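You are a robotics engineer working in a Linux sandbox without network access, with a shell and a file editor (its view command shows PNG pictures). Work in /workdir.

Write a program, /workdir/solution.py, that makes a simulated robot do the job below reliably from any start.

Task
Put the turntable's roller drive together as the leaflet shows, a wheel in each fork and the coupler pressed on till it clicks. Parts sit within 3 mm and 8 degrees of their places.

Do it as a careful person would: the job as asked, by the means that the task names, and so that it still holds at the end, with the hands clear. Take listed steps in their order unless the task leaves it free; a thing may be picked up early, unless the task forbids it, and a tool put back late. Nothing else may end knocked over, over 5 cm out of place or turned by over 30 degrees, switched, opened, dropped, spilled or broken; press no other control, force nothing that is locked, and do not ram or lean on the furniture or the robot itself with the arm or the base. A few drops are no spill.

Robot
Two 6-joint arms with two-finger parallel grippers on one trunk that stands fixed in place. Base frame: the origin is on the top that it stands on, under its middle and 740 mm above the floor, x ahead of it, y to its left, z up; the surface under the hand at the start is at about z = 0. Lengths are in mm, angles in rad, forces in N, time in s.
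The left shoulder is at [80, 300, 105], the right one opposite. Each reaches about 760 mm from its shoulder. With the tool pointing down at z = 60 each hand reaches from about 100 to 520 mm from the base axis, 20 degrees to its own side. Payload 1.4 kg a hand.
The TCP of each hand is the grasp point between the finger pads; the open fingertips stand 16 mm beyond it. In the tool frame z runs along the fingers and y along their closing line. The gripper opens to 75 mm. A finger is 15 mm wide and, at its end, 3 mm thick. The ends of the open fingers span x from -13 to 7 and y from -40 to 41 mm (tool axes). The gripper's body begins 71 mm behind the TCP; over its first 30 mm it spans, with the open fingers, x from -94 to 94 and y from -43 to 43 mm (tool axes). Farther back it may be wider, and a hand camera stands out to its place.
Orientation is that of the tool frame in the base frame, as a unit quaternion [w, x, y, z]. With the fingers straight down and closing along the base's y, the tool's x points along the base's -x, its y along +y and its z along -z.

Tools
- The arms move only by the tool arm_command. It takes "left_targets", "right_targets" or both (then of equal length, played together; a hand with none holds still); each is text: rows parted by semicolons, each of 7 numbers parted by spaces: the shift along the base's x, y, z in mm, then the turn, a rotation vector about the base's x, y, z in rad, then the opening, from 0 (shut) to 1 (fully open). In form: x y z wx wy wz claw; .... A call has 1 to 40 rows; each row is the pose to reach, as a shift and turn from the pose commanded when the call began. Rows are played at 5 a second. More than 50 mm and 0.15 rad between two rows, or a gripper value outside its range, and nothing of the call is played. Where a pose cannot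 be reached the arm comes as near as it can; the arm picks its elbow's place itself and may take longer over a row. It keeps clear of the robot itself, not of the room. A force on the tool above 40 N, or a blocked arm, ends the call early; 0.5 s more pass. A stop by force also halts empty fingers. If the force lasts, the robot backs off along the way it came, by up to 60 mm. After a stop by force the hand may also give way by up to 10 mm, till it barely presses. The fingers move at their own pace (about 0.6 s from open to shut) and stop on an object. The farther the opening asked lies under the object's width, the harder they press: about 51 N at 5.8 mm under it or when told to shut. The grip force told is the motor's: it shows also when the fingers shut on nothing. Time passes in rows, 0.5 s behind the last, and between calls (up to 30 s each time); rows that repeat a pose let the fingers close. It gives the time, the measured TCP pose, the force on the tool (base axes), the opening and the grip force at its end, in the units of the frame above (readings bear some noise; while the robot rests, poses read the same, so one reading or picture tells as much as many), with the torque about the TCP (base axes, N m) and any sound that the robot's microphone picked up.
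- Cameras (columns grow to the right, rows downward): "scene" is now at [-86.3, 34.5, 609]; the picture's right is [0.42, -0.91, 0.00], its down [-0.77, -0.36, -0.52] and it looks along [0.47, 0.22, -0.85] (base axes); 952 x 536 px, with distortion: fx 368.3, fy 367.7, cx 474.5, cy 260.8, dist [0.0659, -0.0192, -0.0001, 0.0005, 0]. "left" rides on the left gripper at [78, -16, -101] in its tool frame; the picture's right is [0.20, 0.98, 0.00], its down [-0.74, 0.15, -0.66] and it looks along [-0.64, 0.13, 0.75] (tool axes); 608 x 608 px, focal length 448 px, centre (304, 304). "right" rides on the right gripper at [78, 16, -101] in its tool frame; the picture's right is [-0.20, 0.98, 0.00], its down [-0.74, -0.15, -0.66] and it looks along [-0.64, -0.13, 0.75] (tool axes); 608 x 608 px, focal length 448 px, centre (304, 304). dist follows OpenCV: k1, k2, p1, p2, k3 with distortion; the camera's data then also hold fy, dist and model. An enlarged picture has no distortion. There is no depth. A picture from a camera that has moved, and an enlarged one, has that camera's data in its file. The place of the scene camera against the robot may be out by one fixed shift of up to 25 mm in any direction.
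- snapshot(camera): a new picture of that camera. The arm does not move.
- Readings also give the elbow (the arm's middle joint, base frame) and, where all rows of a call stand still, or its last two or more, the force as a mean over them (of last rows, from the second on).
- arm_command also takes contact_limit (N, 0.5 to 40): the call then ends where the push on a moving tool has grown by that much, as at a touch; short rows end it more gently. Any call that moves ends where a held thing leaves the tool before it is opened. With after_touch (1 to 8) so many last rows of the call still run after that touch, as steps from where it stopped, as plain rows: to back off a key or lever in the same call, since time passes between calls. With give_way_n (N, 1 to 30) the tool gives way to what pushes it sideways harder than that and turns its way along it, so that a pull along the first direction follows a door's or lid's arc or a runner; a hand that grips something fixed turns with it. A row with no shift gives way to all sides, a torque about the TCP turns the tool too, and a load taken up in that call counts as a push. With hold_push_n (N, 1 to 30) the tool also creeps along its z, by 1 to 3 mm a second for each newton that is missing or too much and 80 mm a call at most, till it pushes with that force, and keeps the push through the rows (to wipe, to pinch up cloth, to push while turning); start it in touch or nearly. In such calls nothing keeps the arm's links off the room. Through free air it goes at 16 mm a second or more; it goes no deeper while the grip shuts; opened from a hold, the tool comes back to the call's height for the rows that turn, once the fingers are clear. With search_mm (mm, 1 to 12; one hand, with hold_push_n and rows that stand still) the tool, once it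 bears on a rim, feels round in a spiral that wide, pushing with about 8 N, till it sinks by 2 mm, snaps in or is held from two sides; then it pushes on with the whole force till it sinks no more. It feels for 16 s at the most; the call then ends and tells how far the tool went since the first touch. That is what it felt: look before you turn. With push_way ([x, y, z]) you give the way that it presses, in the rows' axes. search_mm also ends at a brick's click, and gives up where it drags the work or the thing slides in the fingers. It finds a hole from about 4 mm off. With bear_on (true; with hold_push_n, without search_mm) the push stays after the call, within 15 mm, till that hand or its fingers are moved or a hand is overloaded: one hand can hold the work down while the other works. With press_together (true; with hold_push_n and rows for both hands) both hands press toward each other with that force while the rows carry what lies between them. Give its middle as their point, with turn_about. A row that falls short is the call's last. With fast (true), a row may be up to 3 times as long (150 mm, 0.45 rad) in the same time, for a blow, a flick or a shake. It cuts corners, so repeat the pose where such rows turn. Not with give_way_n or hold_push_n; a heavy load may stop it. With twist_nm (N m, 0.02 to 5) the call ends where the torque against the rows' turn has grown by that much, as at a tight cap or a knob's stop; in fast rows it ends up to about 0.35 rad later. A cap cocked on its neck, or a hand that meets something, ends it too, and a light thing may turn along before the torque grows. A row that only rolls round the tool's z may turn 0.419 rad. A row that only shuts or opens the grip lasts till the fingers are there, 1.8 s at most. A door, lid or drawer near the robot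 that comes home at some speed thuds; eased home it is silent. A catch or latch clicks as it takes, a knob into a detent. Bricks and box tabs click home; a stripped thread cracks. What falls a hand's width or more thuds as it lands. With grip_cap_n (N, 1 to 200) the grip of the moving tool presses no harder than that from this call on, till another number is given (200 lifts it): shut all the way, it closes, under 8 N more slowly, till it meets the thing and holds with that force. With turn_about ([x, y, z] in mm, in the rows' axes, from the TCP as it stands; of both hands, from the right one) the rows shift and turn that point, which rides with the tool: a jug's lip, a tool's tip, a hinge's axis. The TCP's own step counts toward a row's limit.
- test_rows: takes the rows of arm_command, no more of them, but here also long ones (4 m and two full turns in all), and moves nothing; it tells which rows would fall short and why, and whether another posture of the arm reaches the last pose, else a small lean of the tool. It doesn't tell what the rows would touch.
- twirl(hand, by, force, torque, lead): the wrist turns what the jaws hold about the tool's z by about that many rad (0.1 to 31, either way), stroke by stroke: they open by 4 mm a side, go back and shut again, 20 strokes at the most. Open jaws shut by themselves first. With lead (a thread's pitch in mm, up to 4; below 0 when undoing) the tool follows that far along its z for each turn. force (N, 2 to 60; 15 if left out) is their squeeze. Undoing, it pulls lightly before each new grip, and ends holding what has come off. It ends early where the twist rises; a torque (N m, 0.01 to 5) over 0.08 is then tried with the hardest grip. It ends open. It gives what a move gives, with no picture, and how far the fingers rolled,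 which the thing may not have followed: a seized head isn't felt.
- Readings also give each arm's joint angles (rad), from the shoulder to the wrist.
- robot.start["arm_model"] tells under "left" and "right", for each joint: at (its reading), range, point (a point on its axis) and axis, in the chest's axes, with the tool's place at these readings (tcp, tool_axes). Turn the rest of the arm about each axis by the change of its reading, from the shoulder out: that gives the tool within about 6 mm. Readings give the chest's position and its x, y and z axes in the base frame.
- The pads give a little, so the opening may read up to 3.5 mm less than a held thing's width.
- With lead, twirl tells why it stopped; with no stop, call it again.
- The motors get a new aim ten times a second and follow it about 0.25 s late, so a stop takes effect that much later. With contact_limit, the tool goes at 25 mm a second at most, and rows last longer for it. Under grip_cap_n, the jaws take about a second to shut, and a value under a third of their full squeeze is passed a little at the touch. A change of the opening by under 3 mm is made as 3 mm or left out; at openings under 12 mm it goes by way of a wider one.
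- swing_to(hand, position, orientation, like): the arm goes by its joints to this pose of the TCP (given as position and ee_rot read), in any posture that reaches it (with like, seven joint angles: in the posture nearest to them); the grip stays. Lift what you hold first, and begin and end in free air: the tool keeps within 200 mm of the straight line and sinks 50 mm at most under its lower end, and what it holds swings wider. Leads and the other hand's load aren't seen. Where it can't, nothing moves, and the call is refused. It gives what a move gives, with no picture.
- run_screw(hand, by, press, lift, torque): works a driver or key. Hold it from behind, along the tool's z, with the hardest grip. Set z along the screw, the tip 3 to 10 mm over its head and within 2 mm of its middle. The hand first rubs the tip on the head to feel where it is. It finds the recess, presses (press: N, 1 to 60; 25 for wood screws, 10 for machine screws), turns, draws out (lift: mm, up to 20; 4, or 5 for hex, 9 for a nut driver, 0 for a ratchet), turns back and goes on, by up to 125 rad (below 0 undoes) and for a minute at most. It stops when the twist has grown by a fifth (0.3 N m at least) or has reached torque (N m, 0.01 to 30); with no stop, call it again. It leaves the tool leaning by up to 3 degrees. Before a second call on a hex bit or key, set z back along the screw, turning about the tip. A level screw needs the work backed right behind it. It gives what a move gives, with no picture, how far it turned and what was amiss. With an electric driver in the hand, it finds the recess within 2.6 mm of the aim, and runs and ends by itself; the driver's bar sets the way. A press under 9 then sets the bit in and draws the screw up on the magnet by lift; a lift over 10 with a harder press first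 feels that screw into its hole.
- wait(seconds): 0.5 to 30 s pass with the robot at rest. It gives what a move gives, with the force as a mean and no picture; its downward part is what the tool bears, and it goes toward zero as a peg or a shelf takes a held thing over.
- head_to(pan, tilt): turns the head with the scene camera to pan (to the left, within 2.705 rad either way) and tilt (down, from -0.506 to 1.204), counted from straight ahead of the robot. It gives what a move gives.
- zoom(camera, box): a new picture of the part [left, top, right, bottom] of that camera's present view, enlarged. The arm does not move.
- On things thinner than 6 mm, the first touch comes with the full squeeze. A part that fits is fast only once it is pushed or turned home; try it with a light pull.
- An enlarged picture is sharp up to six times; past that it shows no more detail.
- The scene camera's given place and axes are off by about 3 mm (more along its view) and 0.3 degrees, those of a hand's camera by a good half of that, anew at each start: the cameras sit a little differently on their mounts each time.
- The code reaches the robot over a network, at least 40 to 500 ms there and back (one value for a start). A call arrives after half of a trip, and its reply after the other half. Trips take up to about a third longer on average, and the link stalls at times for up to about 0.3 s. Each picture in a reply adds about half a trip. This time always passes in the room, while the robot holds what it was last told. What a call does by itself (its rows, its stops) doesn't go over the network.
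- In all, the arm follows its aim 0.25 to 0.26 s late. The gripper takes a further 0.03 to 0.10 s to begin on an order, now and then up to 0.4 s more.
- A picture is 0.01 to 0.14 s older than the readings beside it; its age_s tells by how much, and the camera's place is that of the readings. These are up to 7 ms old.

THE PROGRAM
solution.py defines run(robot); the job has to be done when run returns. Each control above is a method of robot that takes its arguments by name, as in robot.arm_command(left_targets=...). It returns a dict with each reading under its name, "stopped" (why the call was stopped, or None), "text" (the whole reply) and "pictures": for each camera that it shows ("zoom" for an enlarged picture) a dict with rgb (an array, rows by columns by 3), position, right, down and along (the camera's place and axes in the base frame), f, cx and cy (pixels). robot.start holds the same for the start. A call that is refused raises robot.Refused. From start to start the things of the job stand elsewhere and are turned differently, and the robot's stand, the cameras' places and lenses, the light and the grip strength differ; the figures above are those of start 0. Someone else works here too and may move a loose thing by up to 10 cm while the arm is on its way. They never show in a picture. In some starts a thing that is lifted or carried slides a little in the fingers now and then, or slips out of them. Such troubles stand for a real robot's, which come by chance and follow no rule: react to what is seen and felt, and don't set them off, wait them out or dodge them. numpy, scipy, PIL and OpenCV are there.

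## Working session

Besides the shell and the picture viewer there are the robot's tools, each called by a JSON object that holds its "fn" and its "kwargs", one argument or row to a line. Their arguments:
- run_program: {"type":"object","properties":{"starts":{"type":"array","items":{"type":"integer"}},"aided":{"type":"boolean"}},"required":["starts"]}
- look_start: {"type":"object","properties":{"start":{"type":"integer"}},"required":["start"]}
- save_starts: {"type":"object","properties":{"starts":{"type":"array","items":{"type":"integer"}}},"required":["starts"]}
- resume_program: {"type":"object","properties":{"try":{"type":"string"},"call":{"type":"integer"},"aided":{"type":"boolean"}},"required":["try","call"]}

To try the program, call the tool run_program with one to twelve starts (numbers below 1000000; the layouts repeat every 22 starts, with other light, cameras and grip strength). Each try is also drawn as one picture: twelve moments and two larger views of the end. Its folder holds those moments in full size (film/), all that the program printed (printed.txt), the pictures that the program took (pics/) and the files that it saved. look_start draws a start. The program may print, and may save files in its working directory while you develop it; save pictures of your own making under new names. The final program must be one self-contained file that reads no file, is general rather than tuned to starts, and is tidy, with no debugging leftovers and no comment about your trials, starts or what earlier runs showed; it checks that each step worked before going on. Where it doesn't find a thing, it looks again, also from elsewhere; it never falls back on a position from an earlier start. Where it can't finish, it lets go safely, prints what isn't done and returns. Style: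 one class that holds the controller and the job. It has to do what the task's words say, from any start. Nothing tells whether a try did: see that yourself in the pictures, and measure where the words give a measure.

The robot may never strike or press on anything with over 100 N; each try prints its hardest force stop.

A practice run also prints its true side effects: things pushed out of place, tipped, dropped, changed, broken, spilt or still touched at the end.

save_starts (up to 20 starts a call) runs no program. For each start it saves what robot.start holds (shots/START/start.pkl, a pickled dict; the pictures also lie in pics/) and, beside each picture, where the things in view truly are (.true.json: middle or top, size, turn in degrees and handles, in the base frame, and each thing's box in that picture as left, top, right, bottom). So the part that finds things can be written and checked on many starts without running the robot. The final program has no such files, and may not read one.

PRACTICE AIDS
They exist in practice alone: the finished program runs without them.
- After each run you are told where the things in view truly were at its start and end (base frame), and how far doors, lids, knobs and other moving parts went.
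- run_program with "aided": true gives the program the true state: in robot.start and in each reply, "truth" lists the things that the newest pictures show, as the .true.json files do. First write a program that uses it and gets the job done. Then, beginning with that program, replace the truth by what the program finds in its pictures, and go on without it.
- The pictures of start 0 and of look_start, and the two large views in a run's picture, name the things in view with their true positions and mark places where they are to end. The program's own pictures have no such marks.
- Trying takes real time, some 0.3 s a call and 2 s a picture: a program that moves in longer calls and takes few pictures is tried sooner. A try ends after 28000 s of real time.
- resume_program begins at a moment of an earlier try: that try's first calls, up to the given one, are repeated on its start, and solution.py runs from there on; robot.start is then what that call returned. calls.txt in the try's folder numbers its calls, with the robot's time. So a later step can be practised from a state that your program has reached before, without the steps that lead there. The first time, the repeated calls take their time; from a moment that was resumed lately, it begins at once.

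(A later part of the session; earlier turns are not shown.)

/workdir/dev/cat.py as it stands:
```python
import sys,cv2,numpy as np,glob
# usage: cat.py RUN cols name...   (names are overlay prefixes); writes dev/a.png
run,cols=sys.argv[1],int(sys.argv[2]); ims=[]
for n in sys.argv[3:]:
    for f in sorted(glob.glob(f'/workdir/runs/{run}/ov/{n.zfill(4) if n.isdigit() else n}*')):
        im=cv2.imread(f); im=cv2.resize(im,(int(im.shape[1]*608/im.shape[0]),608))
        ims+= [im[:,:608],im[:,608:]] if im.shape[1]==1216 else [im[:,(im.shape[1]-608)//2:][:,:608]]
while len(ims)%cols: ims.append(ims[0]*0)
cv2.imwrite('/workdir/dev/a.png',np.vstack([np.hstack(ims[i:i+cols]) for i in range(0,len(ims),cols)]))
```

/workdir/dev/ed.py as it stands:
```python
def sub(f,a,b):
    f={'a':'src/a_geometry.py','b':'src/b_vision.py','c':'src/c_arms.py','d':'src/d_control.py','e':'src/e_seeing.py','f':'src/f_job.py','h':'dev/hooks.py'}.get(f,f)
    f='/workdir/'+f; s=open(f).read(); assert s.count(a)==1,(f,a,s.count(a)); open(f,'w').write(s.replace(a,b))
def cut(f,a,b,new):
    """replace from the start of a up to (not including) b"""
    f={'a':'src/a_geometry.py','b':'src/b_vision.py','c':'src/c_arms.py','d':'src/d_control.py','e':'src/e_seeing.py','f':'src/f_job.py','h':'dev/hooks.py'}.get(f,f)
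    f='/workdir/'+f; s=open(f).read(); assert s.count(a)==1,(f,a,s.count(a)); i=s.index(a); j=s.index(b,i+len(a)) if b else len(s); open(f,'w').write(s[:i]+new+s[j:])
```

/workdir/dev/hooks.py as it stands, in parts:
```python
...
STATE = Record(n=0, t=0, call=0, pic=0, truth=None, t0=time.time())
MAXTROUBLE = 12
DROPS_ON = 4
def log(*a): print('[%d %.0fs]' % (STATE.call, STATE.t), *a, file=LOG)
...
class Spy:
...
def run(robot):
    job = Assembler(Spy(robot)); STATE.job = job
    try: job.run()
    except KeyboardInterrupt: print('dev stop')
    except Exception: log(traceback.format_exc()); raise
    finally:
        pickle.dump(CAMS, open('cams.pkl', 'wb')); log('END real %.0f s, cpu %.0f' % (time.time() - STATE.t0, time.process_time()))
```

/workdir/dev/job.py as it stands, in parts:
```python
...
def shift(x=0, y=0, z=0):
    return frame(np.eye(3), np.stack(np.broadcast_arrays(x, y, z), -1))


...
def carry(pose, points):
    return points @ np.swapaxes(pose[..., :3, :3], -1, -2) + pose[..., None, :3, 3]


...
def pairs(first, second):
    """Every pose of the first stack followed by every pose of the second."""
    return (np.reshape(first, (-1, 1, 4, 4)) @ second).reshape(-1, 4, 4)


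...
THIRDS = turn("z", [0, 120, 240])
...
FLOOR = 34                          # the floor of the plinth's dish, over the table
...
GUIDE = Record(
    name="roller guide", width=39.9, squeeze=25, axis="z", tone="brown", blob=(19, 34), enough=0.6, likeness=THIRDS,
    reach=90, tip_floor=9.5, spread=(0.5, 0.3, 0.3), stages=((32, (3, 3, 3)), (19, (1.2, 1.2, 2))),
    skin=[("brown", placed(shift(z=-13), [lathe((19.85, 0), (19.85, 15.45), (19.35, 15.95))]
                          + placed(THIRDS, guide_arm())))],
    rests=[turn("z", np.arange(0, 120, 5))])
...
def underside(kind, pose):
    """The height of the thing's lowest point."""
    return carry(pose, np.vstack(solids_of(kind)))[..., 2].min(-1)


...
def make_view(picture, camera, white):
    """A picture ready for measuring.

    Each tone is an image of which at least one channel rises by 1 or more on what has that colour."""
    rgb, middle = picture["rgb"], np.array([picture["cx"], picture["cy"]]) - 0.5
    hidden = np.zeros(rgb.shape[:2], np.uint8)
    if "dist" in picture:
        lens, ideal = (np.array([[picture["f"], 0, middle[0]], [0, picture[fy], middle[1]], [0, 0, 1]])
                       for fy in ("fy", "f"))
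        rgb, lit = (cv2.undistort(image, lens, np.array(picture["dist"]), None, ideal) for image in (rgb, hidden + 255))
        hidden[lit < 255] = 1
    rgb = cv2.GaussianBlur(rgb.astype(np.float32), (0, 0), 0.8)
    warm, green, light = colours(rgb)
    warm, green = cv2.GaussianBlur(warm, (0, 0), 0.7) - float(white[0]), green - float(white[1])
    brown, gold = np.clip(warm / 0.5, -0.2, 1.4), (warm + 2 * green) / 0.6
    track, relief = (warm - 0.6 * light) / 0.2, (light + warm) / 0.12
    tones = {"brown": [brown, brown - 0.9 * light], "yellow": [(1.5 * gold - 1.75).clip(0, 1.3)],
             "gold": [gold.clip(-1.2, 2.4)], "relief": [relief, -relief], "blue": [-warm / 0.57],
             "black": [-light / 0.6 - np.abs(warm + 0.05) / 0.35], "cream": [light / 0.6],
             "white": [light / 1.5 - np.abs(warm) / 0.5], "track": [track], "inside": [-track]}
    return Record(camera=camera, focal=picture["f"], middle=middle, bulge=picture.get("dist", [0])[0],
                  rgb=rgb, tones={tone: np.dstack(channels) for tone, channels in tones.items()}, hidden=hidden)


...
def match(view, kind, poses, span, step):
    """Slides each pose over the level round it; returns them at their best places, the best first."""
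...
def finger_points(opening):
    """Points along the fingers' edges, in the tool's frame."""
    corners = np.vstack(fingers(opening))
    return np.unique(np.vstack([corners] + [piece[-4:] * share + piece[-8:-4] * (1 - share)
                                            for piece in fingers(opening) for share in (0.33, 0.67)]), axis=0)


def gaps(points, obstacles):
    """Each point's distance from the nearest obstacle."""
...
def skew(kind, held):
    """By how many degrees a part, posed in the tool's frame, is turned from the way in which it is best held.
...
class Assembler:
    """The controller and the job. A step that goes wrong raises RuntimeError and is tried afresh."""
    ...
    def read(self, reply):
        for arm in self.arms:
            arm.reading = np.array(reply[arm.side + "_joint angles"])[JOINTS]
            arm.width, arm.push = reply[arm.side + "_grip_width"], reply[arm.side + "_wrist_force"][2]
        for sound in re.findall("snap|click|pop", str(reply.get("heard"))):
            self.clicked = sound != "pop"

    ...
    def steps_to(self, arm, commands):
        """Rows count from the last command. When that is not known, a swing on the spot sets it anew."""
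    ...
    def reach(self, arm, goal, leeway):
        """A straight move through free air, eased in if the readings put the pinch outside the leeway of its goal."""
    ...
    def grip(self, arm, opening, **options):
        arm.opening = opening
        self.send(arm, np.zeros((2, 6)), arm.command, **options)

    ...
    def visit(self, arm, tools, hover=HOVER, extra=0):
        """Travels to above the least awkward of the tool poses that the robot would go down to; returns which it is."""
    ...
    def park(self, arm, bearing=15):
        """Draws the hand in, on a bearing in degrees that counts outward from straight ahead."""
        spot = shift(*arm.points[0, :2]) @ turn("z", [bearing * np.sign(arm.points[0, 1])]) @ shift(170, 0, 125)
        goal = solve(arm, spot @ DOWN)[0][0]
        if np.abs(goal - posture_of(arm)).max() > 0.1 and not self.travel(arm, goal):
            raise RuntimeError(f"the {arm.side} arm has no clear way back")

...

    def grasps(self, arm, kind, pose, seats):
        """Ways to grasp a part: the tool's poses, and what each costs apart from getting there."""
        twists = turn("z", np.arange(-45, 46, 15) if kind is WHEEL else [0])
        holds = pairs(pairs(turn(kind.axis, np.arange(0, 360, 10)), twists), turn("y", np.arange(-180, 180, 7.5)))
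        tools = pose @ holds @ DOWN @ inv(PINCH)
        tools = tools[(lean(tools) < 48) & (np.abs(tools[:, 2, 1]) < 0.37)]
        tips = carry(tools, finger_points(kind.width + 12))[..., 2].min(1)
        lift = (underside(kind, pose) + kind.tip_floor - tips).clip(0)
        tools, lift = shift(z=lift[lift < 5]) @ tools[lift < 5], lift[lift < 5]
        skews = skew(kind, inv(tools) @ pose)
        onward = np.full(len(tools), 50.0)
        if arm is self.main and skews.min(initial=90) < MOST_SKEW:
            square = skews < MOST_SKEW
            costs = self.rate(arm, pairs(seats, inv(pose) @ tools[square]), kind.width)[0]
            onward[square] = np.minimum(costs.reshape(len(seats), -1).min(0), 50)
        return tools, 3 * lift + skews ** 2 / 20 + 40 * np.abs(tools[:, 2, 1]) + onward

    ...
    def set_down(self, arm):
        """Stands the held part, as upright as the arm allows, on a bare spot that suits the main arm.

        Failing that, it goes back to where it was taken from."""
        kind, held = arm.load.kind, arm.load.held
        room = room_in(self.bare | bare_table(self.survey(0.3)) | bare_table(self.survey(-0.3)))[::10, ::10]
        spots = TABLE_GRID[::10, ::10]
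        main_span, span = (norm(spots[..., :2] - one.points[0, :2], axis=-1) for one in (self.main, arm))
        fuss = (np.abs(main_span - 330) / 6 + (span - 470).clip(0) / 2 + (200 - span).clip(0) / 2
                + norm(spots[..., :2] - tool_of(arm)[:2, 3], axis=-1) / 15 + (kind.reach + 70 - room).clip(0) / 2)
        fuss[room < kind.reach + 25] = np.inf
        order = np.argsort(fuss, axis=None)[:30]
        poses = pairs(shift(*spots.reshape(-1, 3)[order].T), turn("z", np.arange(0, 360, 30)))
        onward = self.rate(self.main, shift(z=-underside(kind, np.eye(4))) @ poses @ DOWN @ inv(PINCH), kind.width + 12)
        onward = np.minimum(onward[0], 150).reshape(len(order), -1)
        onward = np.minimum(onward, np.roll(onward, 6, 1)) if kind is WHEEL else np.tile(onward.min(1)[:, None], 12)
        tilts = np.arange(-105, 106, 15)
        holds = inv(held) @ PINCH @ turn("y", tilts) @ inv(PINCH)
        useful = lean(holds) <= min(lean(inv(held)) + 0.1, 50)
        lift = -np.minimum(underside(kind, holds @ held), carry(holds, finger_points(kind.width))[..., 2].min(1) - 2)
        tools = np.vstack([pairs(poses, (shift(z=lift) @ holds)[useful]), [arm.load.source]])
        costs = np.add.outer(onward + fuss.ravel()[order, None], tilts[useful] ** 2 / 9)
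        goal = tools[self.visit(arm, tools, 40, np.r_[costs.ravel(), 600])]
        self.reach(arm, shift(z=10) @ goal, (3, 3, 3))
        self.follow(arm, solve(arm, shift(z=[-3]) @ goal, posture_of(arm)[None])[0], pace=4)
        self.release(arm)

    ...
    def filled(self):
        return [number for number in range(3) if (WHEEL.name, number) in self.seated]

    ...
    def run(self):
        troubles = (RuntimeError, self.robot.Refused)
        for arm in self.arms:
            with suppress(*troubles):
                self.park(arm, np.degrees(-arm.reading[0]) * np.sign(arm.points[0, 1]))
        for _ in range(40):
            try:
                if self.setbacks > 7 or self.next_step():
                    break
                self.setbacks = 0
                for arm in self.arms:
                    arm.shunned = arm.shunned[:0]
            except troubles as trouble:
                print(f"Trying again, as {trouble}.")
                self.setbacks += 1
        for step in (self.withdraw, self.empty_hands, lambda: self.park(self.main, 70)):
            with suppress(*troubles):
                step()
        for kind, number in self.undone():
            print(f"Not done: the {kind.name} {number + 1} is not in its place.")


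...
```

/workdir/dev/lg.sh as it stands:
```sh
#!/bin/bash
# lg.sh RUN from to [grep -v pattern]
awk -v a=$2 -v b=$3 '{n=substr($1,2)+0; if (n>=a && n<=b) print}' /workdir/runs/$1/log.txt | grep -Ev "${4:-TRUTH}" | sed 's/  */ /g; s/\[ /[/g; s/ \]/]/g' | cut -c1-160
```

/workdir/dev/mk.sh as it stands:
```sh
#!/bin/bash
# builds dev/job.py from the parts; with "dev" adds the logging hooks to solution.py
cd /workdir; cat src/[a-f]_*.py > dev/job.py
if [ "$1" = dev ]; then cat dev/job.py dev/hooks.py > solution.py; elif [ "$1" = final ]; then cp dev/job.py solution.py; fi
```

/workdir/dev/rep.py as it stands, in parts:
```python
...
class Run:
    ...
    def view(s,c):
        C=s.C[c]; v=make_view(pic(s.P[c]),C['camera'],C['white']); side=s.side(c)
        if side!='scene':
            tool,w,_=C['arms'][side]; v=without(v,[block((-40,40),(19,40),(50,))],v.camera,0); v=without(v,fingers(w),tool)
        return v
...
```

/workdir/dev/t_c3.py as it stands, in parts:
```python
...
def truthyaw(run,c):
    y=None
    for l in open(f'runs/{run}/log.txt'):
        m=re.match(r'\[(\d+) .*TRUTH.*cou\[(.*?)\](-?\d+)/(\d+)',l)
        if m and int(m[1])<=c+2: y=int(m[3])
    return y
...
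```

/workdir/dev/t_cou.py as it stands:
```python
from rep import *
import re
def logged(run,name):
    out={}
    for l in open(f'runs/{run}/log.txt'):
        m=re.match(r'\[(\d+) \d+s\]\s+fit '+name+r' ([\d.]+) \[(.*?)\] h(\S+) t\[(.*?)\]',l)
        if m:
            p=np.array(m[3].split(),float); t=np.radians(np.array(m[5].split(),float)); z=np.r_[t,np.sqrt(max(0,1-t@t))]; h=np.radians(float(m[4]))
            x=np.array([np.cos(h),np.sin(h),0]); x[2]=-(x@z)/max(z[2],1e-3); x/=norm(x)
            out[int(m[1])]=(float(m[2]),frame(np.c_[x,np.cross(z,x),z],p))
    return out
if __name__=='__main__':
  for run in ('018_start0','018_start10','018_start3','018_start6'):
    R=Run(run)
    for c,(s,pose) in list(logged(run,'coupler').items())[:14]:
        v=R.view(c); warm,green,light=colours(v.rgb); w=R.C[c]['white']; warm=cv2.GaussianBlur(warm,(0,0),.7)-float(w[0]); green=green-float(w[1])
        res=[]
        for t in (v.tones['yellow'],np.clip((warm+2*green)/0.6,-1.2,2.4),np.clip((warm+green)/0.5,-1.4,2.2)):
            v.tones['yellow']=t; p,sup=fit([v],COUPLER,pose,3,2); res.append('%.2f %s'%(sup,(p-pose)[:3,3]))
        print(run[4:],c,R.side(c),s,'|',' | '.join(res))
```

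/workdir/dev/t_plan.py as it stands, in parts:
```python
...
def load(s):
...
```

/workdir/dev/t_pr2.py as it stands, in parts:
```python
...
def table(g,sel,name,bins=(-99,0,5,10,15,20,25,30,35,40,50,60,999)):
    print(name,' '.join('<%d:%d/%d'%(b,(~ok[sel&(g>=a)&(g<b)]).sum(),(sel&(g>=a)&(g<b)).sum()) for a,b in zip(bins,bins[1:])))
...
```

```bash
cd /workdir; . dev/env; cp -r src dev/src_027; python - <<'EOF'
from ed import *
sub('b','''    brown, gold = np.clip(warm / 0.5, -0.2, 1.4), (warm + 2 * green) / 0.6
''','''    brown, gold = np.clip(warm / 0.5, -1.1, 1.4), (warm + 2 * green) / 0.6
''')
sub('b','''"brown": [brown, brown - 0.9 * light],''','''"brown": [brown.clip(-0.2), brown - 0.9 * light],''')
sub('f','''    def grasps(self, arm, kind, pose, seats):
        """Ways to grasp a part: the tool's poses, and what each costs apart from getting there."""
''','''    def fittings(self):
        """The boss and the parts that are seated round it, as obstacles."""
        floor = self.plinth @ self.guide @ shift(z=-13)
        obstacles = [(floor, (0, 0, 10), 14)] + [(floor @ third @ shift(80), (5, 0, 22), 11)
                                                 for third in THIRDS[self.filled()]]
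        if (GUIDE.name, 0) in self.seated:
            obstacles += [(floor, (0, 0, 16), 20)] + [(floor @ third @ shift(x), half, 0) for third in THIRDS
                                                      for x, half in ((45, (27, 6, 7)), (80, (10, 13, 15)))]
        return obstacles

    def grasps(self, arm, kind, pose, seats):
        """Ways to grasp a part: the tool's poses, and what each costs apart from getting there.

        A part that lies badly on the plinth may be taken as it is, to be righted on the open table."""
''')
sub('f','''        skews = skew(kind, inv(tools) @ pose)
        onward =''','''        skews = skew(kind, inv(tools) @ pose)
        cramp = (4 - gaps(carry(tools, finger_points(kind.width + 12)), self.fittings()).min(1)).clip(0)
        askew = np.minimum(skews ** 2 / 20, 60 if underside(kind, pose) > FLOOR / 2 else np.inf)
        onward =''')
sub('f','3 * lift + skews ** 2 / 20 + 40 * np.abs(tools[:, 2, 1]) + onward','3 * lift + 8 * cramp ** 2 + askew + 40 * np.abs(tools[:, 2, 1]) + onward')
sub('f','tilts = np.arange(-105, 106, 15)','tilts = np.arange(-180, 180, 15)')
cut('f','        tools = np.vstack([pairs(poses, (shift(z=lift)','        self.reach(arm, shift(z=10) @ goal','''        tools = pairs(poses, (shift(z=lift) @ holds)[useful])
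        costs = np.add.outer(onward + fuss.ravel()[order, None], tilts[useful] ** 2 / 9)
        try:
            goal = tools[self.visit(arm, tools, 40, costs.ravel())]
        except RuntimeError:
            goal = arm.load.source
            self.visit(arm, shift(z=[10]) @ goal, 30)
''')
sub('f','''        for step in (self.withdraw, self.empty_hands, lambda: self.park(self.main, 70)):
''','''        for step in (self.withdraw, self.empty_hands, lambda: self.park(self.main), lambda: self.park(self.main, 50)):
''')
sub('h','DROPS_ON = 4','DROPS_ON = 0')
sub('h','''    job = Assembler(Spy(robot)); STATE.job = job
''','''    if 'arm_model' not in robot.start or robot.start['time_s'] > 0:
        now = robot.start; R = eval(open('/workdir/dev/resume.txt').read()); spy = Spy(robot)
        spy.start = pickle.load(open('/workdir/shots/%d/start.pkl' % R['start'], 'rb')); job = Assembler(spy); STATE.job = job; job.read(now)
        job.seated = set(R['seated']); job.unsure = False
        for a in job.arms:
            a.opening = 75; job.steps_to(a, a.reading[None]); job.grip(a, 75)
    else: job = Assembler(Spy(robot)); STATE.job = job
''')
EOF
echo "dict(start=124, seated=[('roller guide',0),('wheel',0),('wheel',1),('wheel',2)])" > dev/resume.txt; dev/mk.sh dev; awk 'length>120' src/*.py; sed -n 372,378p runs/027_start124/calls.txt | cut -c1-120
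```

```text
372 477.5 s test_rows
373 483.0 s arm_command
374 484.3 s arm_command
375 486.4 s arm_command
376 486.7 s snapshot
377 487.2 s zoom
378 489.8 s arm_command
```

{"fn": "save_starts", "kwargs": {
  "starts": [124,131]
}}

```text
shots/124: start.pkl, pics/000_scene.true.json, pics/000_right.true.json, pics/000_left.true.json
shots/131: start.pkl, pics/000_scene.true.json, pics/000_right.true.json, pics/000_left.true.json
```

{"fn": "resume_program", "kwargs": {
  "try": "027_start124",
  "call": 375,
  "aided": true
}}

```text
start 124: the program ran to its end; ended at 1289 s after 523 calls; force stops 0; side effects: none; picture: runs/029_start124/film.png
truly, at the start (base frame, mm): turntable plinth middle [353.0, 203.0, 30.0], turned -93.0 degrees; roller guide middle [351.0, 455.0, 8.0], turned 12.0 degrees; turntable wheel middle [398.0, 32.0, 11.0], turned -165.0 degrees; turntable wheel middle [182.0, 113.0, 11.0], turned 129.0 degrees; turntable wheel middle [463.0, 20.0, 11.0], turned 170.0 degrees; drive coupler middle [227.0, -208.0, 9.0], turned 142.0 degrees; leaflet middle [602.0, 217.0, 133.0], turned -89.0 degrees; wheel rest middle [232.0, -85.0, 4.0], turned -90.0 degrees
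truly, at the end (base frame, mm): turntable plinth middle [353.0, 203.0, 30.0], turned -93.0 degrees; roller guide middle [346.0, 218.0, 42.0], turned 26.0 degrees; turntable wheel middle [433.0, 198.0, 45.0], turned 177.0 degrees; turntable wheel middle [308.0, 136.0, 45.0], turned 56.0 degrees; turntable wheel middle [317.0, 275.0, 45.0], turned 116.0 degrees; drive coupler middle [318.0, 497.0, 17.0], turned 45.0 degrees; wheel rest middle [232.0, -85.0, 4.0], turned -90.0 degrees
Trying again, as the hand does not come to its mark.
Trying again, as the hand does not come over the coupler.
Trying again, as the hand does not come over the coupler.
Trying again, as the coupler is no longer where it was seen.
Trying again, as the coupler is no longer where it was seen.
Trying again, as the coupler is no longer where it was seen.
Trying again, as the coupler is no longer where it was seen.
Trying again, as the coupler is no longer where it was seen.
Not done: the coupler 1 is not in its place.
```

```bash
cd /workdir; dev/lg.sh 029_start124 0 330 'XXX' | grep -v "follow\|fit coupler 0.[23]\|bias\|plinth 0\|park\|bother right" | sed 's/TRUTH.*cou/TRUTH cou/; s/ moved.*//' | grep -v "TRUTH pli" | awk '{k=$1 $3 $4; if (k!=p && l) print l; p=k; l=$0} END{print l}' | head -150 | cut -c1-120
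```

```text
[2 489s] grip left 75 -> 74.9 0.0
[4 491s] grip right 75 -> 74.9 0.0
[8 498s] withdraw
[8 498s] find_plinth
[10 499s] TRUTH cou[341, 151, 46]178/161
[10 499s] fit leaflet 0.42 [516.82 226.83 -0.] h-0.1 t[0. 0.41]
[10 499s] look_at left 
[12 507s] visit left lean 0 q [0.37 0.14 1.65 1.35 1.57 -1.46]
[12 507s] calibrate left
[13 507s] TRUTH cou[341, 151, 46]178/161
[14 507s] fit whole 0.85 [359.92 232.76 134.73] h75.1 t[0.04 0.13]
[15 507s] TRUTH cou[341, 151, 46]178/161
[15 507s] fetch coupler 
[15 507s] find coupler
[19 513s] TRUTH cou[341, 151, 46]178/161
[20 513s] fit coupler 0.74 [341.83 147.51 41.53] h-75.9 t[-16.3 0.85]
[20 513s] bother left 114.1
[20 513s] pick left coupler 
[21 517s] grip left 47 -> 47.5 0.0
[23 525s] visit left lean 3 q [0.45 0.35 1.47 1.36 1.59 0.53]
[24 525s] TRUTH cou[341, 151, 46]178/161
[25 525s] fit coupler 0.84 [336.6 146.38 46.76] h178.7 t[-16.47 1.3]
[27 529s] visit left lean 7 q [0.45 0.38 1.45 1.4 1.65 0.77]
[28 529s] TRUTH cou[341, 151, 46]178/161
[29 529s] fit coupler 0.83 [335.77 148.43 46.91] h-62.9 t[-16.86 1.93]
[31 532s] visit left lean 7 q [0.45 0.38 1.45 1.4 1.65 0.76]
[31 532s] descend left 
[32 532s] fit coupler 0.83 [335.95 148.2 47.47] h-62.8 t[-16.95 1.79]
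[32 532s] AIM [0.47 6.21 49.58] [0.02 -0.51 0.12]
[34 534s] fit coupler 0.75 [336. 146.4 47.07] h-63.1 t[-16.89 1.48]
[34 534s] AIM [1.27 4.37 23.69] [0.3 -0.13 0.15]
[37 539s] ease l err [1.15 1.16 -0.3] dq [-1. -4. 6. -0. -2. -1.] trim [0. -4. 0. 0. 0. 0.] F [-1.8, 0.1, -0.9]
[38 539s] fit coupler 0.73 [335.34 147.2 47.18] h-62.7 t[-17.25 1.67]
[38 539s] AIM [0.75 0.2 -0.3] [-0.37 -0.19 -0.45]
[39 541s] grip left 0 -> 32.7 41.9
[41 542s] fit coupler 0.89 [336.45 147.83 88.29] h-62.7 t[-17.43 1.52]
[41 542s] held [-0.14 0.01 10.95] [-130.17 -108.49 17.46] skew 164.8
[41 542s] set_down left
[43 544s] TRUTH cou[342, 151, 87]178/161
[45 546s] TRUTH cou[342, 151, 87]178/161
[47 554s] visit left lean 45 q [-0.75 0.68 1.49 1.45 0.95 0.83]
[49 557s] release left
[50 558s] grip left 44 -> 43.7 0.0
[53 566s] find coupler
[55 567s] TRUTH cou[382, 403, 9]-82/180
[56 567s] fit coupler 0.76 [380.32 400.46 7.28] h-82.3 t[1.9 1.15]
[56 567s] bother left 1077.5
[56 567s] pick left coupler 
[57 570s] grip left 47 -> 46.7 0.0
[59 578s] visit left lean 45 q [-0.58 0.24 1.84 1.12 0.79 -1.72]
[60 578s] TRUTH cou[382, 403, 9]-82/180
[61 578s] fit coupler 0.81 [378.65 399.94 10.11] h-83.8 t[0.74 -0.61]
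[63 582s] visit left lean 46 q [-0.6 0.2 1.91 0.99 0.77 -1.52]
[63 582s] descend left 
[64 582s] fit coupler 0.82 [379.05 400.12 11.01] h-83.5 t[1.03 -0.36]
[64 582s] AIM [-35.57 1.05 34.4] [-0.34 0.15 -0.31]
[66 584s] fit coupler 0.77 [379.28 399.87 10.8] h-83.5 t[0.12 0.55]
[66 584s] AIM [-14.74 0.44 16.46] [-0.75 -1. -0.03]
[69 589s] ease l err [-0.61 1.22 -0.15] dq [2. 2. -5. -0. 2. 1.] trim [1. -2. -3. 0. 1. 0.] F [0.3, 0.7, 0.4]
[70 589s] fit coupler 0.55 [380.97 398.2 10.7] h-80.6 t[0.77 -0.05]
[70 589s] AIM [0.93 0.95 1.55] [0.76 0.62 -3.02]
[72 590s] fit coupler 0.72 [379.34 399.93 11.31] h-82.8 t[0.07 0.43]
[72 590s] AIM [-1.4 -0.18 -2.03] [-0.8 -0.66 2.02]
[74 594s] ease l err [-0.09 0.5 0.65] dq [-0. -1. -2. 2. 2. 0.] trim [-1. -3. -1. 0. -0. -0.] F [0.2, 1.0, -0.1]
[75 594s] fit coupler 0.56 [381.66 397.68 10.78] h-80.1 t[1.1 -0.1]
[75 594s] AIM [1.75 0.2 3.3] [0.69 1.06 -2.64]
[78 600s] ease l err [1.1 0.95 -0.14] dq [-2. 4. -1. -3. 1. 2.] trim [-0. -3. 0. -1. -1. -0.] F [0.4, 0.3, -0.7]
[79 600s] fit coupler 0.62 [379.98 399.57 10.79] h-82.5 t[0.19 0.48]
[79 600s] AIM [-0.66 1.11 -1.91] [-0.56 -0.87 2.62]
[82 604s] ease l err [-0.55 -0.92 0.1] dq [1. -1. -0. 4. -1. -1.] trim [0. -5. 1. 1. -2. -1.] F [0.0, -0.5, 0.3]
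[83 604s] fit coupler 0.56 [381.36 398.33 10.32] h-79.6 t[1.63 -0.21]
[83 604s] AIM [0.4 -1.16 1.79] [0.63 1.53 -3.04]
[85 606s] fit coupler 0.66 [380.52 400.1 11.66] h-82.3 t[0.31 0.28]
[85 606s] AIM [-0.35 -0.75 -2.84] [-0.6 -1.3 2.34]
[88 611s] ease l err [0.03 0.01 0.13] dq [0. -1. 1. -0. 1. -2.] trim [0. -4. 1. -1. -1. -1.] F [0.9, 0.4, 0.2]
[89 611s] fit coupler 0.55 [381.07 398. 9.83] h-79.7 t[2.21 -0.18]
[89 611s] AIM [0.07 1. 2.8] [0.63 1.85 -2.63]
[91 612s] fit coupler 0.68 [379.3 400.35 11.36] h-82.4 t[0.16 0.47]
[91 612s] AIM [-1.28 -0.89 -3.07] [-1.06 -2.07 2.62]
[93 614s] fit coupler 0.62 [381. 397.47 9.94] h-80.7 t[0.58 -0.11]
[93 614s] AIM [-0.14 0.23 3.73] [0.58 0.12 -1.59]
[95 615s] fit coupler 0.71 [379.84 398.85 11.51] h-83.0 t[0.01 0.52]
[95 615s] AIM [-0.79 -0.73 -2.32] [-1.02 -0.56 2.27]
[95 615s] !! TROUBLE in descend the hand does not come to its mark
[95 615s] withdraw
[96 617s] fetch coupler 
[96 617s] find coupler
[97 617s] TRUTH cou[382, 403, 9]-82/180
[98 617s] fit coupler 0.79 [379.66 400.54 11.39] h-83.3 t[1.21 -0.19]
[98 617s] bother left 1084.3
[98 617s] pick left coupler 
[99 620s] grip left 47 -> 46.7 0.0
[101 623s] visit left lean 46 q [-0.59 0.29 1.79 1.17 0.78 -1.75]
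[102 623s] TRUTH cou[382, 403, 9]-82/180
[103 623s] fit coupler 0.80 [377.68 399.07 10.44] h-83.7 t[0.53 -0.81]
[105 626s] visit left lean 46 q [-0.6 0.3 1.78 1.19 0.78 -1.77]
[105 626s] descend left 
[106 626s] fit coupler 0.82 [377.53 399.8 10.52] h-83.6 t[0.5 -0.75]
[106 626s] AIM [-36.41 0.77 35.28] [0.1 -0.23 -0.04]
[108 627s] fit coupler 0.79 [378.42 399.74 10.83] h-84.0 t[-0.08 0.18]
[108 627s] AIM [-16.15 -0.99 16.67] [-0.75 -0.96 0.28]
[110 629s] fit coupler 0.70 [379.37 397.9 10.05] h-80.9 t[-0.21 0.1]
[110 629s] AIM [-0.02 -0.1 1.97] [0.15 -0.67 -3.18]
[113 634s] ease l err [-0.63 0.01 -0.04] dq [2. -3. 2. -2. 2. -1.] trim [-0. -3. 1. -1. -2. 0.] F [0.6, -0.4, -0.1]
[114 634s] fit coupler 0.64 [379.76 397.72 10.53] h-81.6 t[0.37 -0.48]
[114 634s] AIM [-0.05 -0.25 -0.14] [0.79 0.43 0.53]
[115 636s] grip left 0 -> 32.7 41.8
[117 637s] fit coupler 0.85 [379.69 399.04 51.56] h-81.3 t[-0.49 0.1]
[117 637s] held [1.16 0.45 10.14] [-156.99 -28.37 65.26] skew 134.9
[117 637s] set_down left
[119 639s] TRUTH cou[383, 403, 50]-82/180
[121 641s] TRUTH cou[383, 403, 50]-82/180
[124 652s] visit left lean 30 q [-0.57 0.53 1.57 1.27 1.09 1.11]
[127 658s] ease l err [-0.41 -0.61 0.48] dq [-1. -0. -1. -1. -0. 2.] trim [-1. -2. -0. 0. -3. 1.] F [0.3, 0.2, -0.3]
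[128 659s] release left
[129 660s] grip left 44 -> 43.7 0.0
[132 668s] find coupler
[133 668s] TRUTH cou[402, 384, 17]11/90
[134 668s] fit coupler 0.63 [397.25 382.86 17.3] h18.1 t[10.14 -56.38]
[134 668s] bother left 289.5
[134 668s] pick left coupler 
[135 671s] grip left 47 -> 46.7 0.0
[137 677s] visit left lean 31 q [-0.08 0.33 1.63 1.23 2.12 1.68]
[138 677s] TRUTH cou[402, 384, 17]11/90
[139 677s] fit coupler 0.50 [396.19 390.29 13.17] h-133.2 t[-11.84 14.65]
[142 690s] visit left lean 41 q [-0.5 0.21 1.85 0.96 0.87 -1.37]
[143 690s] TRUTH cou[402, 384, 17]11/90
[144 690s] fit coupler 0.74 [399.03 383.15 17.02] h13.0 t[11.18 -56.14]
[147 703s] visit left lean 33 q [-0.07 0.26 1.73 1.14 2.14 1.72]
[148 703s] TRUTH cou[402, 384, 17]11/90
[149 703s] fit coupler 0.50 [396.51 390.44 12.72] h-122.4 t[-10.3 16.22]
[152 716s] visit left lean 48 q [-0.56 0.32 1.76 1.14 0.74 -1.64]
[153 716s] TRUTH cou[402, 384, 17]11/90
[154 716s] fit coupler 0.68 [397.53 382.35 15.85] h13.2 t[11.39 -56.1]
[157 730s] visit left lean 33 q [-0.07 0.27 1.74 1.15 2.14 1.72]
[158 730s] TRUTH cou[402, 384, 17]11/90
[159 730s] fit coupler 0.67 [397.21 386.59 18.03] h-169.7 t[-10.23 56.38]
[159 730s] !! TROUBLE in pick the hand does not come over the coupler
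[159 730s] withdraw
[160 733s] fetch coupler 
[160 733s] find coupler
[161 733s] TRUTH cou[402, 384, 17]11/90
[162 733s] fit coupler 0.51 [395.95 390.49 13.23] h-142.4 t[-4.5 0.58]
[162 733s] bother left 1043.5
[162 733s] pick left coupler 
[163 736s] grip left 47 -> 46.7 0.0
[165 745s] visit left lean 40 q [-0.35 -0.12 2.27 0.33 1.32 -0.31]
[166 745s] TRUTH cou[402, 384, 17]11/90
[167 745s] fit coupler 0.58 [395.06 381.08 21.63] h-172.6 t[-6.25 56.92]
[169 755s] visit left lean 39 q [-0.62 0.62 1.47 1.42 0.97 0.93]
```

```bash
cd /workdir; . dev/env; dev/lg.sh 029_start124 160 530 'XXX' | grep -v "follow\|fit coupler 0.[23]\|bias\|plinth 0\|park\|bother\|TRUTH\|withdraw\|fetch\|find\|grip\|AIM" | sed 's/ moved.*//' | awk '{k=$1 $3 $4; if (k!=p && l) print l; p=k; l=$0} END{print l}' | head -70 | cut -c1-100;  python dev/cat.py 029_start124 4 70 72 134 139 144 159 162 167
```

```text
[162 733s] fit coupler 0.51 [395.95 390.49 13.23] h-142.4 t[-4.5 0.58]
[162 733s] pick left coupler 
[165 745s] visit left lean 40 q [-0.35 -0.12 2.27 0.33 1.32 -0.31]
[167 745s] fit coupler 0.58 [395.06 381.08 21.63] h-172.6 t[-6.25 56.92]
[169 755s] visit left lean 39 q [-0.62 0.62 1.47 1.42 0.97 0.93]
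[171 755s] fit coupler 0.76 [395.85 383.03 18.06] h10.1 t[10.18 -56.38]
[173 766s] visit left lean 30 q [-0.1 0.35 1.62 1.26 2.08 1.66]
[175 766s] fit coupler 0.48 [394.83 390.76 12.69] h-121.0 t[-10.63 14.35]
[178 779s] visit left lean 42 q [-0.51 0.15 1.93 0.88 0.85 -1.33]
[180 779s] fit coupler 0.75 [399.25 382.94 16.71] h13.0 t[11.41 -56.11]
[183 792s] visit left lean 33 q [-0.07 0.25 1.75 1.13 2.14 1.72]
[185 792s] fit coupler 0.50 [396.43 390.62 13.36] h-169.1 t[-10.29 15.68]
[185 792s] !! TROUBLE in pick the hand does not come over the coupler
[188 796s] fit coupler 0.47 [395.58 390.59 12.45] h-124.2 t[-6.4 0.36]
[188 796s] pick left coupler 
[191 807s] visit left lean 46 q [-0.39 -0.18 2.37 0.21 1.24 -0.33]
[193 807s] fit coupler 0.84 [399.17 384.01 18.36] h12.1 t[10.23 -56.37]
[195 818s] visit left lean 31 q [-0.09 0.33 1.63 1.24 2.11 1.67]
[197 818s] fit coupler 0.49 [395.34 390.66 13.01] h-106.8 t[-11.3 12.17]
[200 831s] visit left lean 43 q [-0.52 0.12 1.98 0.8 0.85 -1.22]
[202 831s] fit coupler 0.72 [399.36 383.31 17.26] h13.0 t[11.64 -56.07]
[205 845s] visit left lean 32 q [-0.08 0.37 1.58 1.3 2.12 1.71]
[207 845s] fit coupler 0.66 [396.97 386.51 16.91] h-169.6 t[-10.19 56.38]
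[209 849s] visit left lean 23 q [-0.18 0.38 1.55 1.3 1.96 1.57]
[209 849s] descend left 
[210 849s] fit coupler 0.65 [397.1 388.26 17.56] h-169.7 t[-10.01 56.41]
[212 851s] fit coupler 0.64 [396.8 387.78 16.44] h-169.6 t[-10.28 56.37]
[215 856s] ease l err [-0.25 2.18 -1.42] dq [-2. -4. 10. -3. -0. -0.] trim [-1. -2. 0. 1. -3. -1.] F
[216 856s] fit coupler 0.40 [395.25 387.2 15.89] h-160.5 t[-15.77 53.98]
[218 858s] fit coupler 0.56 [394.58 386.76 16.08] h-169.1 t[-10.61 56.3]
[221 864s] ease l err [-0.11 -0.88 1.5] dq [1. -2. -3. -0. -1. 2.] trim [1. 0. -5. 2. -2. -0.] F [0.
[222 864s] !! TROUBLE in descend the coupler is no longer where it was seen
[225 866s] fit coupler 0.85 [395.9 384.29 18.05] h10.0 t[9.81 -56.45]
[225 866s] pick left coupler 
[228 871s] visit left lean 30 q [-0.1 0.31 1.66 1.21 2.09 1.65]
[230 871s] fit coupler 0.66 [398.32 386.4 18.1] h-169.9 t[-10.02 56.41]
[232 880s] visit left lean 38 q [-0.63 0.58 1.53 1.33 0.98 1.01]
[234 880s] fit coupler 0.66 [396.65 379.16 10.54] h-163.6 t[-10.22 56.36]
[236 883s] visit left lean 39 q [-0.62 0.61 1.5 1.39 0.99 1.03]
[236 883s] descend left 
[237 883s] fit coupler 0.70 [397.18 377.66 12.82] h-169.8 t[-9.73 56.46]
[239 885s] fit coupler 0.67 [396.65 378.27 16.25] h176.2 t[-8.98 56.51]
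[241 886s] fit coupler 0.66 [396.44 379. 16.17] h168.9 t[-8.39 56.4]
[243 887s] fit coupler 0.64 [396.36 379.47 17.12] h158.9 t[-8.15 56.21]
[245 889s] fit coupler 0.45 [396.78 380.2 17.56] h157.7 t[-7.88 55.76]
[247 890s] !! TROUBLE in descend the coupler is no longer where it was seen
[250 892s] fit coupler 0.80 [395.68 381.85 17.11] h10.5 t[9.59 -56.49]
[250 892s] pick left coupler 
[253 904s] visit left lean 31 q [-0.09 0.34 1.64 1.25 2.1 1.66]
[255 904s] fit coupler 0.66 [396.5 387.91 16.96] h-169.6 t[-10.29 56.36]
[257 912s] visit left lean 38 q [-0.64 0.57 1.54 1.33 0.98 1.]
[259 912s] fit coupler 0.61 [397.38 379.09 15.2] h-144.2 t[-9.92 56.4]
[261 916s] visit left lean 40 q [-0.61 0.64 1.46 1.43 0.99 1.03]
[261 916s] descend left 
[262 916s] fit coupler 0.53 [395.75 377.33 11.3] h-168.6 t[-9.67 56.47]
[264 918s] fit coupler 0.67 [395.23 377.69 10.62] h-176.7 t[-9.33 56.51]
[266 919s] fit coupler 0.69 [396.05 377.75 16.08] h176.9 t[-8.27 56.6]
[268 921s] fit coupler 0.67 [396.23 378.89 16.48] h170.4 t[-7.89 56.49]
[270 922s] fit coupler 0.57 [395.6 379.14 16.04] h156.7 t[-6.58 56.39]
[273 927s] ease l err [-0.68 0.1 -0.21] dq [-2. 7. -7. 7. -0. -4.] trim [0. 1. -3. 2. -2. -1.] F [-0
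[276 929s] fit coupler 0.40 [394.34 381.18 14.66] h149.7 t[-4.65 55.4]
[279 934s] ease l err [0.9 0.72 -0.16] dq [-0. -5. 8. -4. -5. -3.] trim [1. -3. 0. -2. -2. 0.] F [0.
[280 934s] !! TROUBLE in descend the coupler is no longer where it was seen
[283 936s] fit coupler 0.68 [395.74 382.8 17.61] h164.7 t[9.74 -56.45]
[283 936s] pick left coupler 
[286 946s] visit left lean 31 q [-0.09 0.36 1.61 1.27 2.11 1.67]
[288 946s] fit coupler 0.52 [395.97 390.92 13.92] h-123.6 t[-11.59 17.46]
[291 960s] visit left lean 46 q [-0.54 0.18 1.92 0.9 0.78 -1.41]
[293 960s] fit coupler 0.73 [399.2 382.69 16.61] h14.0 t[11.36 -56.1]
[296 974s] visit left lean 33 q [-0.07 0.26 1.72 1.15 2.14 1.72]
```

View /workdir/dev/a.png

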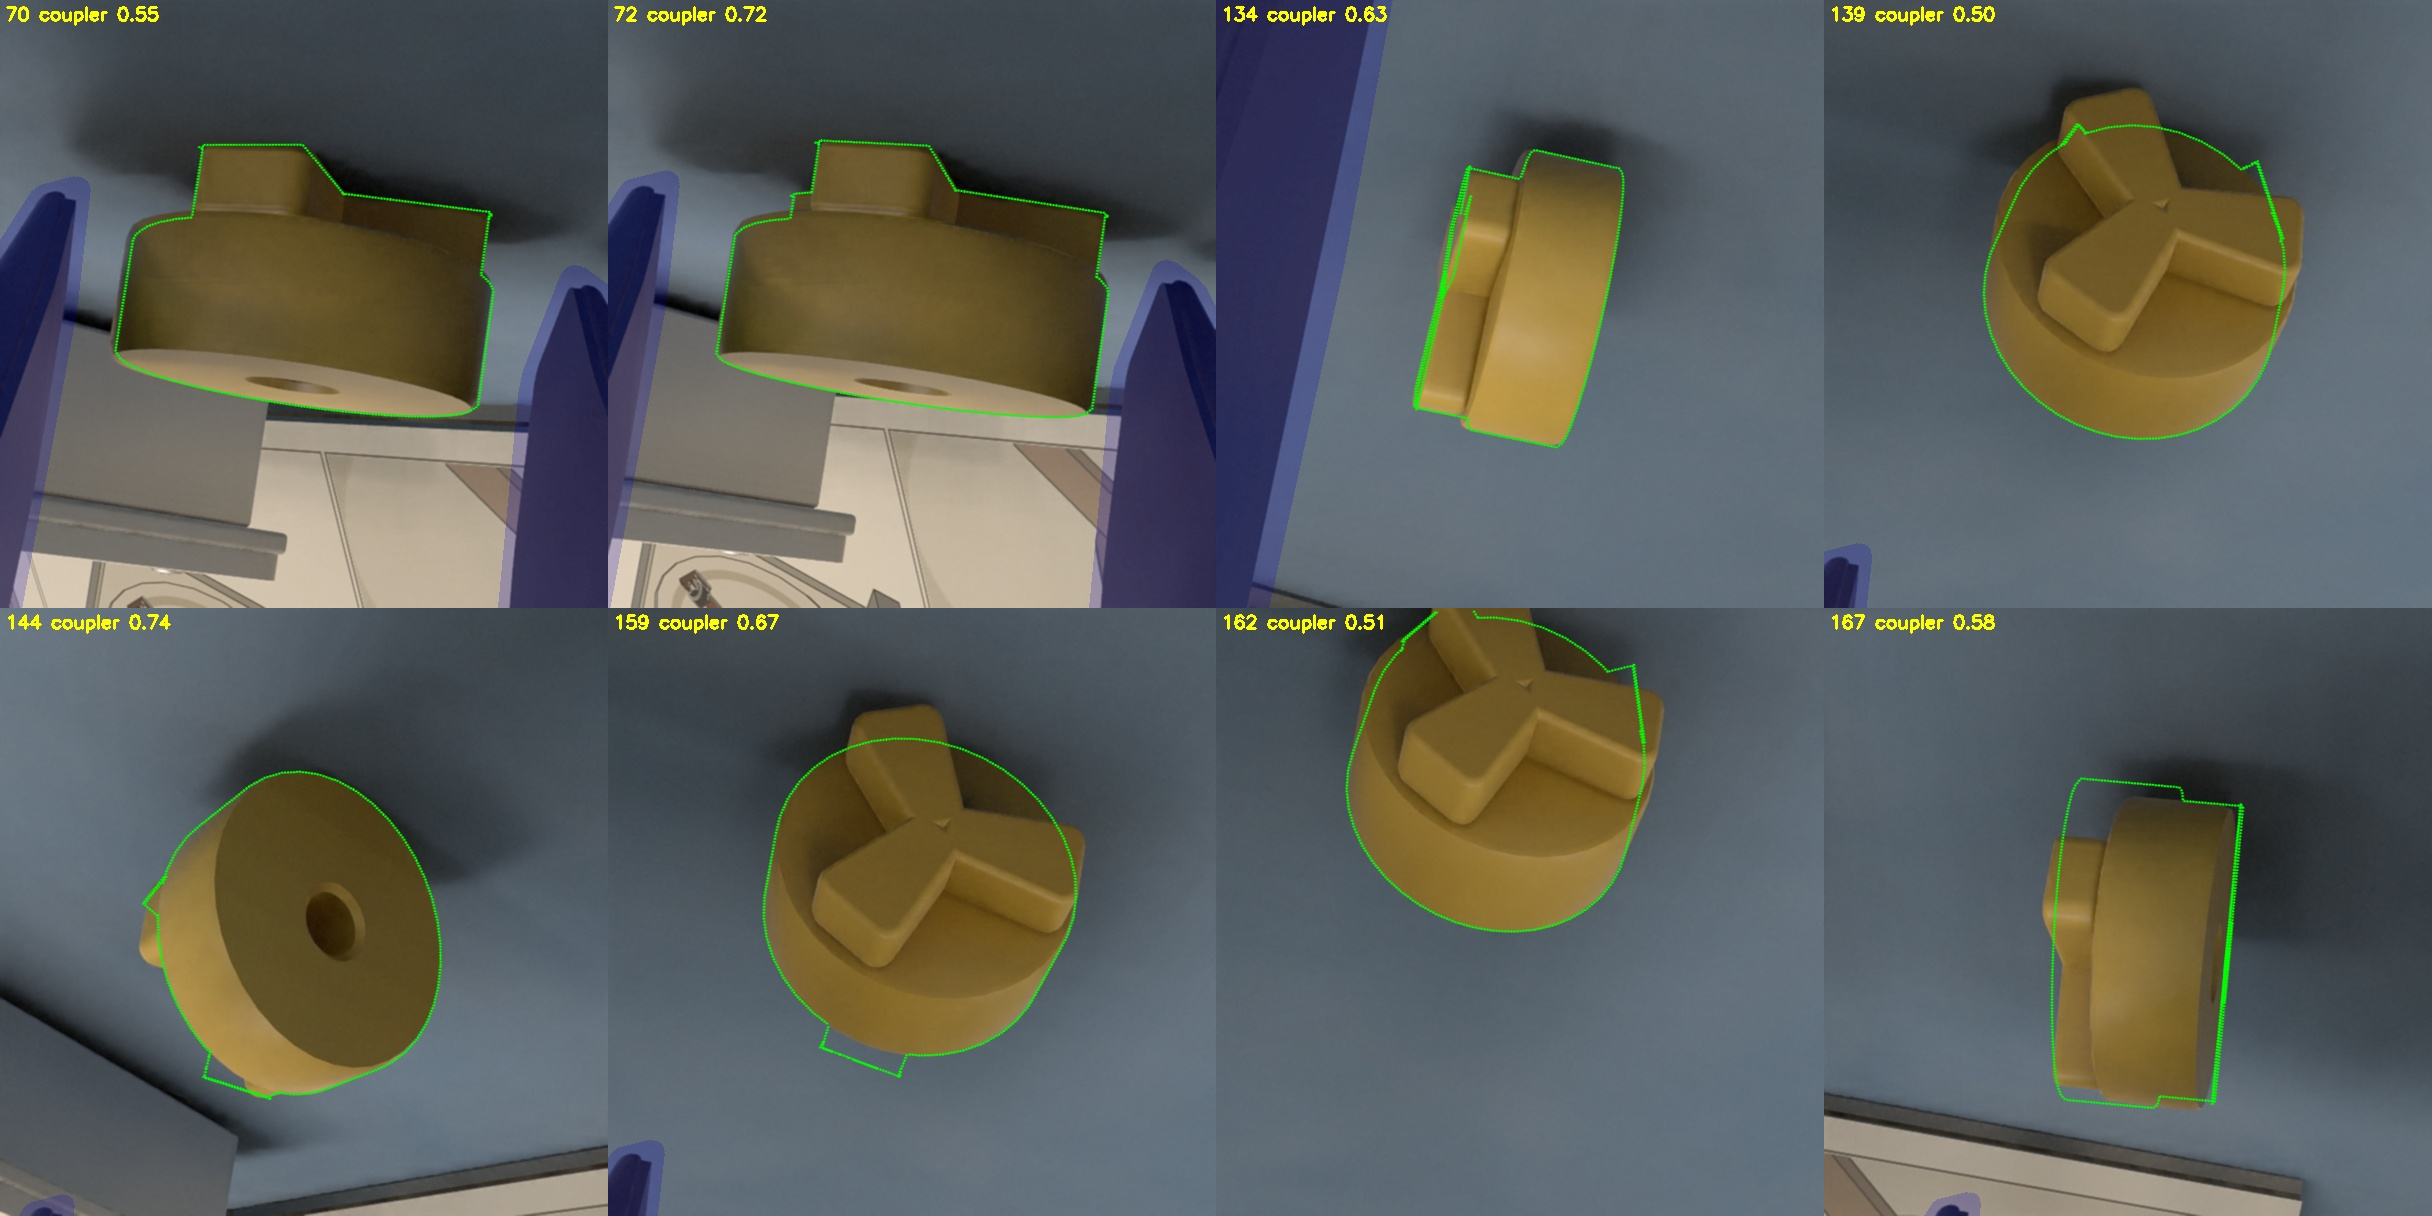

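```bash
cd /workdir; . dev/env; cat > dev/t_rec.py <<'EOF'
from rep import *
from t_cou import logged
import re,time
def cases(run,step=1):
    R=Run(run); L=logged(run,'coupler'); T={}
    for l in open(f'runs/{run}/log.txt'):
        m=re.match(r'\[(\d+) .*TRUTH.*cou\[(.*?)\](-?\d+)/(\d+)',l)
        if m: T[int(m[1])]=(np.array(m[2].split(','),float),int(m[3]),int(m[4]))
    out=[]
    for c,(s,p) in L.items():
        if c-1 in T and not any(a[2] for a in R.C[c]['arms'].values()) and norm((T[c-1][0]-p[:3,3])[:2])<20: out.append((run,c,R.view(c),p,T[c-1],R.side(c)))
    return out[::step]
if __name__=='__main__':
    S=cases('029_start124',2)
    for n in (122,123,125,126,127,128,129,130,131,134,138): S+=cases('027_start%d'%n)[:4]
    for r,c,v,p,t,side in S: v.tones={k:v.tones[k] for k in('gold','relief')}
    pickle.dump(S,open('/tmp/cou.pkl','wb'))
    print([(r[-3:],c,side[0],t[1],t[2]) for r,c,v,p,t,side in S])
EOF
python dev/t_rec.py
```

```text
Traceback (most recent call last):
  File "/workdir/dev/t_rec.py", line 14, in <module>
    S=cases('029_start124',2)
  File "/workdir/dev/t_rec.py", line 5, in cases
    R=Run(run); L=logged(run,'coupler'); T={}
  File "/workdir/dev/rep.py", line 14, in __init__
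    def __init__(s,run): s.P=pics(run); s.C=pickle.load(open(f'/workdir/runs/{run}/cams.pkl','rb')); s.run=run
                             ~~~~^^^^^
  File "/workdir/dev/rep.py", line 9, in pics
    assert len(n)==len(fs),(len(n),len(fs)); return dict(zip(n,fs))
           ^^^^^^^^^^^^^^^
AssertionError: (357, 201)
```

```bash
cd /workdir; . dev/env; head -3 runs/029_start124/calls.txt; sed -n 374,390p runs/029_start124/calls.txt; ls runs/029_start124/pics/*.png | head -8; python - <<'EOF'
from ed import *
sub('dev/rep.py',"    assert len(n)==len(fs)","    if len(n)>len(fs)+20:\n        C=sorted(pickle.load(open(f'/workdir/runs/{run}/cams.pkl','rb'))); n=C; fs=fs[-len(n):]\n    assert len(n)==len(fs)")
EOF
python dev/t_rec.py
```

```text
1 1.0 s swing_to
2 1.2 s test_rows
3 4.4 s arm_command
374 484.3 s arm_command
375 486.4 s arm_command
376 487.4 s swing_to
377 488.9 s arm_command
378 489.8 s swing_to
379 490.9 s arm_command
380 491.3 s test_rows
381 494.5 s arm_command
382 494.8 s test_rows
383 498.0 s arm_command
384 499.2 s head_to
385 499.4 s snapshot
386 501.7 s test_rows
387 507.2 s arm_command
388 507.4 s snapshot
389 507.7 s zoom
390 508.1 s snapshot
runs/029_start124/pics/429_scene.png
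runs/029_start124/pics/432_left.png
runs/029_start124/pics/433_zoom.png
runs/029_start124/pics/434_left.png
runs/029_start124/pics/438_scene.png
runs/029_start124/pics/439_zoom.png
runs/029_start124/pics/443_left.png
runs/029_start124/pics/444_zoom.png
[('124', 20, 's', 178, 161), ('124', 29, 'l', 178, 161), ('124', 61, 'l', -82, 180), ('124', 103, 'l', -82, 180), ('124', 139, 'l', 11, 90), ('124', 149, 'l', 11, 90), ('124', 159, 'l', 11, 90), ('124', 167, 'l', 11, 90), ('124', 175, 'l', 11, 90), ('124', 185, 'l', 11, 90), ('124', 193, 'l', 11, 90), ('124', 202, 'l', 11, 90), ('124', 225, 'l', 11, 90), ('124', 234, 'l', 11, 90), ('124', 255, 'l', 11, 90), ('124', 283, 'l', 11, 90), ('124', 293, 'l', 11, 90), ('124', 302, 'l', 11, 90), ('124', 339, 'l', 72, 180), ('124', 368, 'l', 71, 90), ('124', 405, 'l', -179, 180), ('124', 448, 's', 45, 90), ('124', 457, 'l', 45, 90), ('124', 490, 'l', 45, 90), ('122', 342, 'l', 63, 0), ('123', 440, 's', 87, 0), ('123', 445, 'l', 87, 0), ('123', 465, 'l', 93, 0), ('123', 470, 'l', 93, 0), ('125', 456, 's', -59, 0), ('125', 461, 'l', -59, 0), ('125', 479, 'l', -68, 0), ('125', 484, 'l', -68, 0), ('126', 227, 's', 131, 0), ('126', 232, 'l', 155, 0), ('126', 237, 's', 156, 0), ('126', 242, 'l', 156, 0), ('127', 374, 's', 95, 0), ('127', 380, 'l', 95, 0), ('127', 398, 'l', 34, 18), ('127', 404, 'l', 34, 18), ('128', 330, 's', 110, 0), ('128', 335, 'l', 110, 0), ('129', 221, 's', -118, 0), ('129', 226, 'l', -118, 0), ('129', 243, 'l', -118, 0), ('129', 246, 's', -118, 0), ('130', 297, 's', -119, 0), ('130', 302, 'l', -119, 0), ('130', 319, 'l', -119, 0), ('130', 324, 'l', -119, 0), ('131', 613, 's', 156, 0), ('131', 618, 'l', 156, 0), ('131', 636, 'l', 154, 0), ('134', 428, 'r', -171, 0), ('134', 433, 'r', -171, 0), ('134', 448, 'r', -171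, 0), ('134', 453, 'r', -171, 0), ('138', 312, 's', -109, 0), ('138', 317, 'r', -109, 0)]
```

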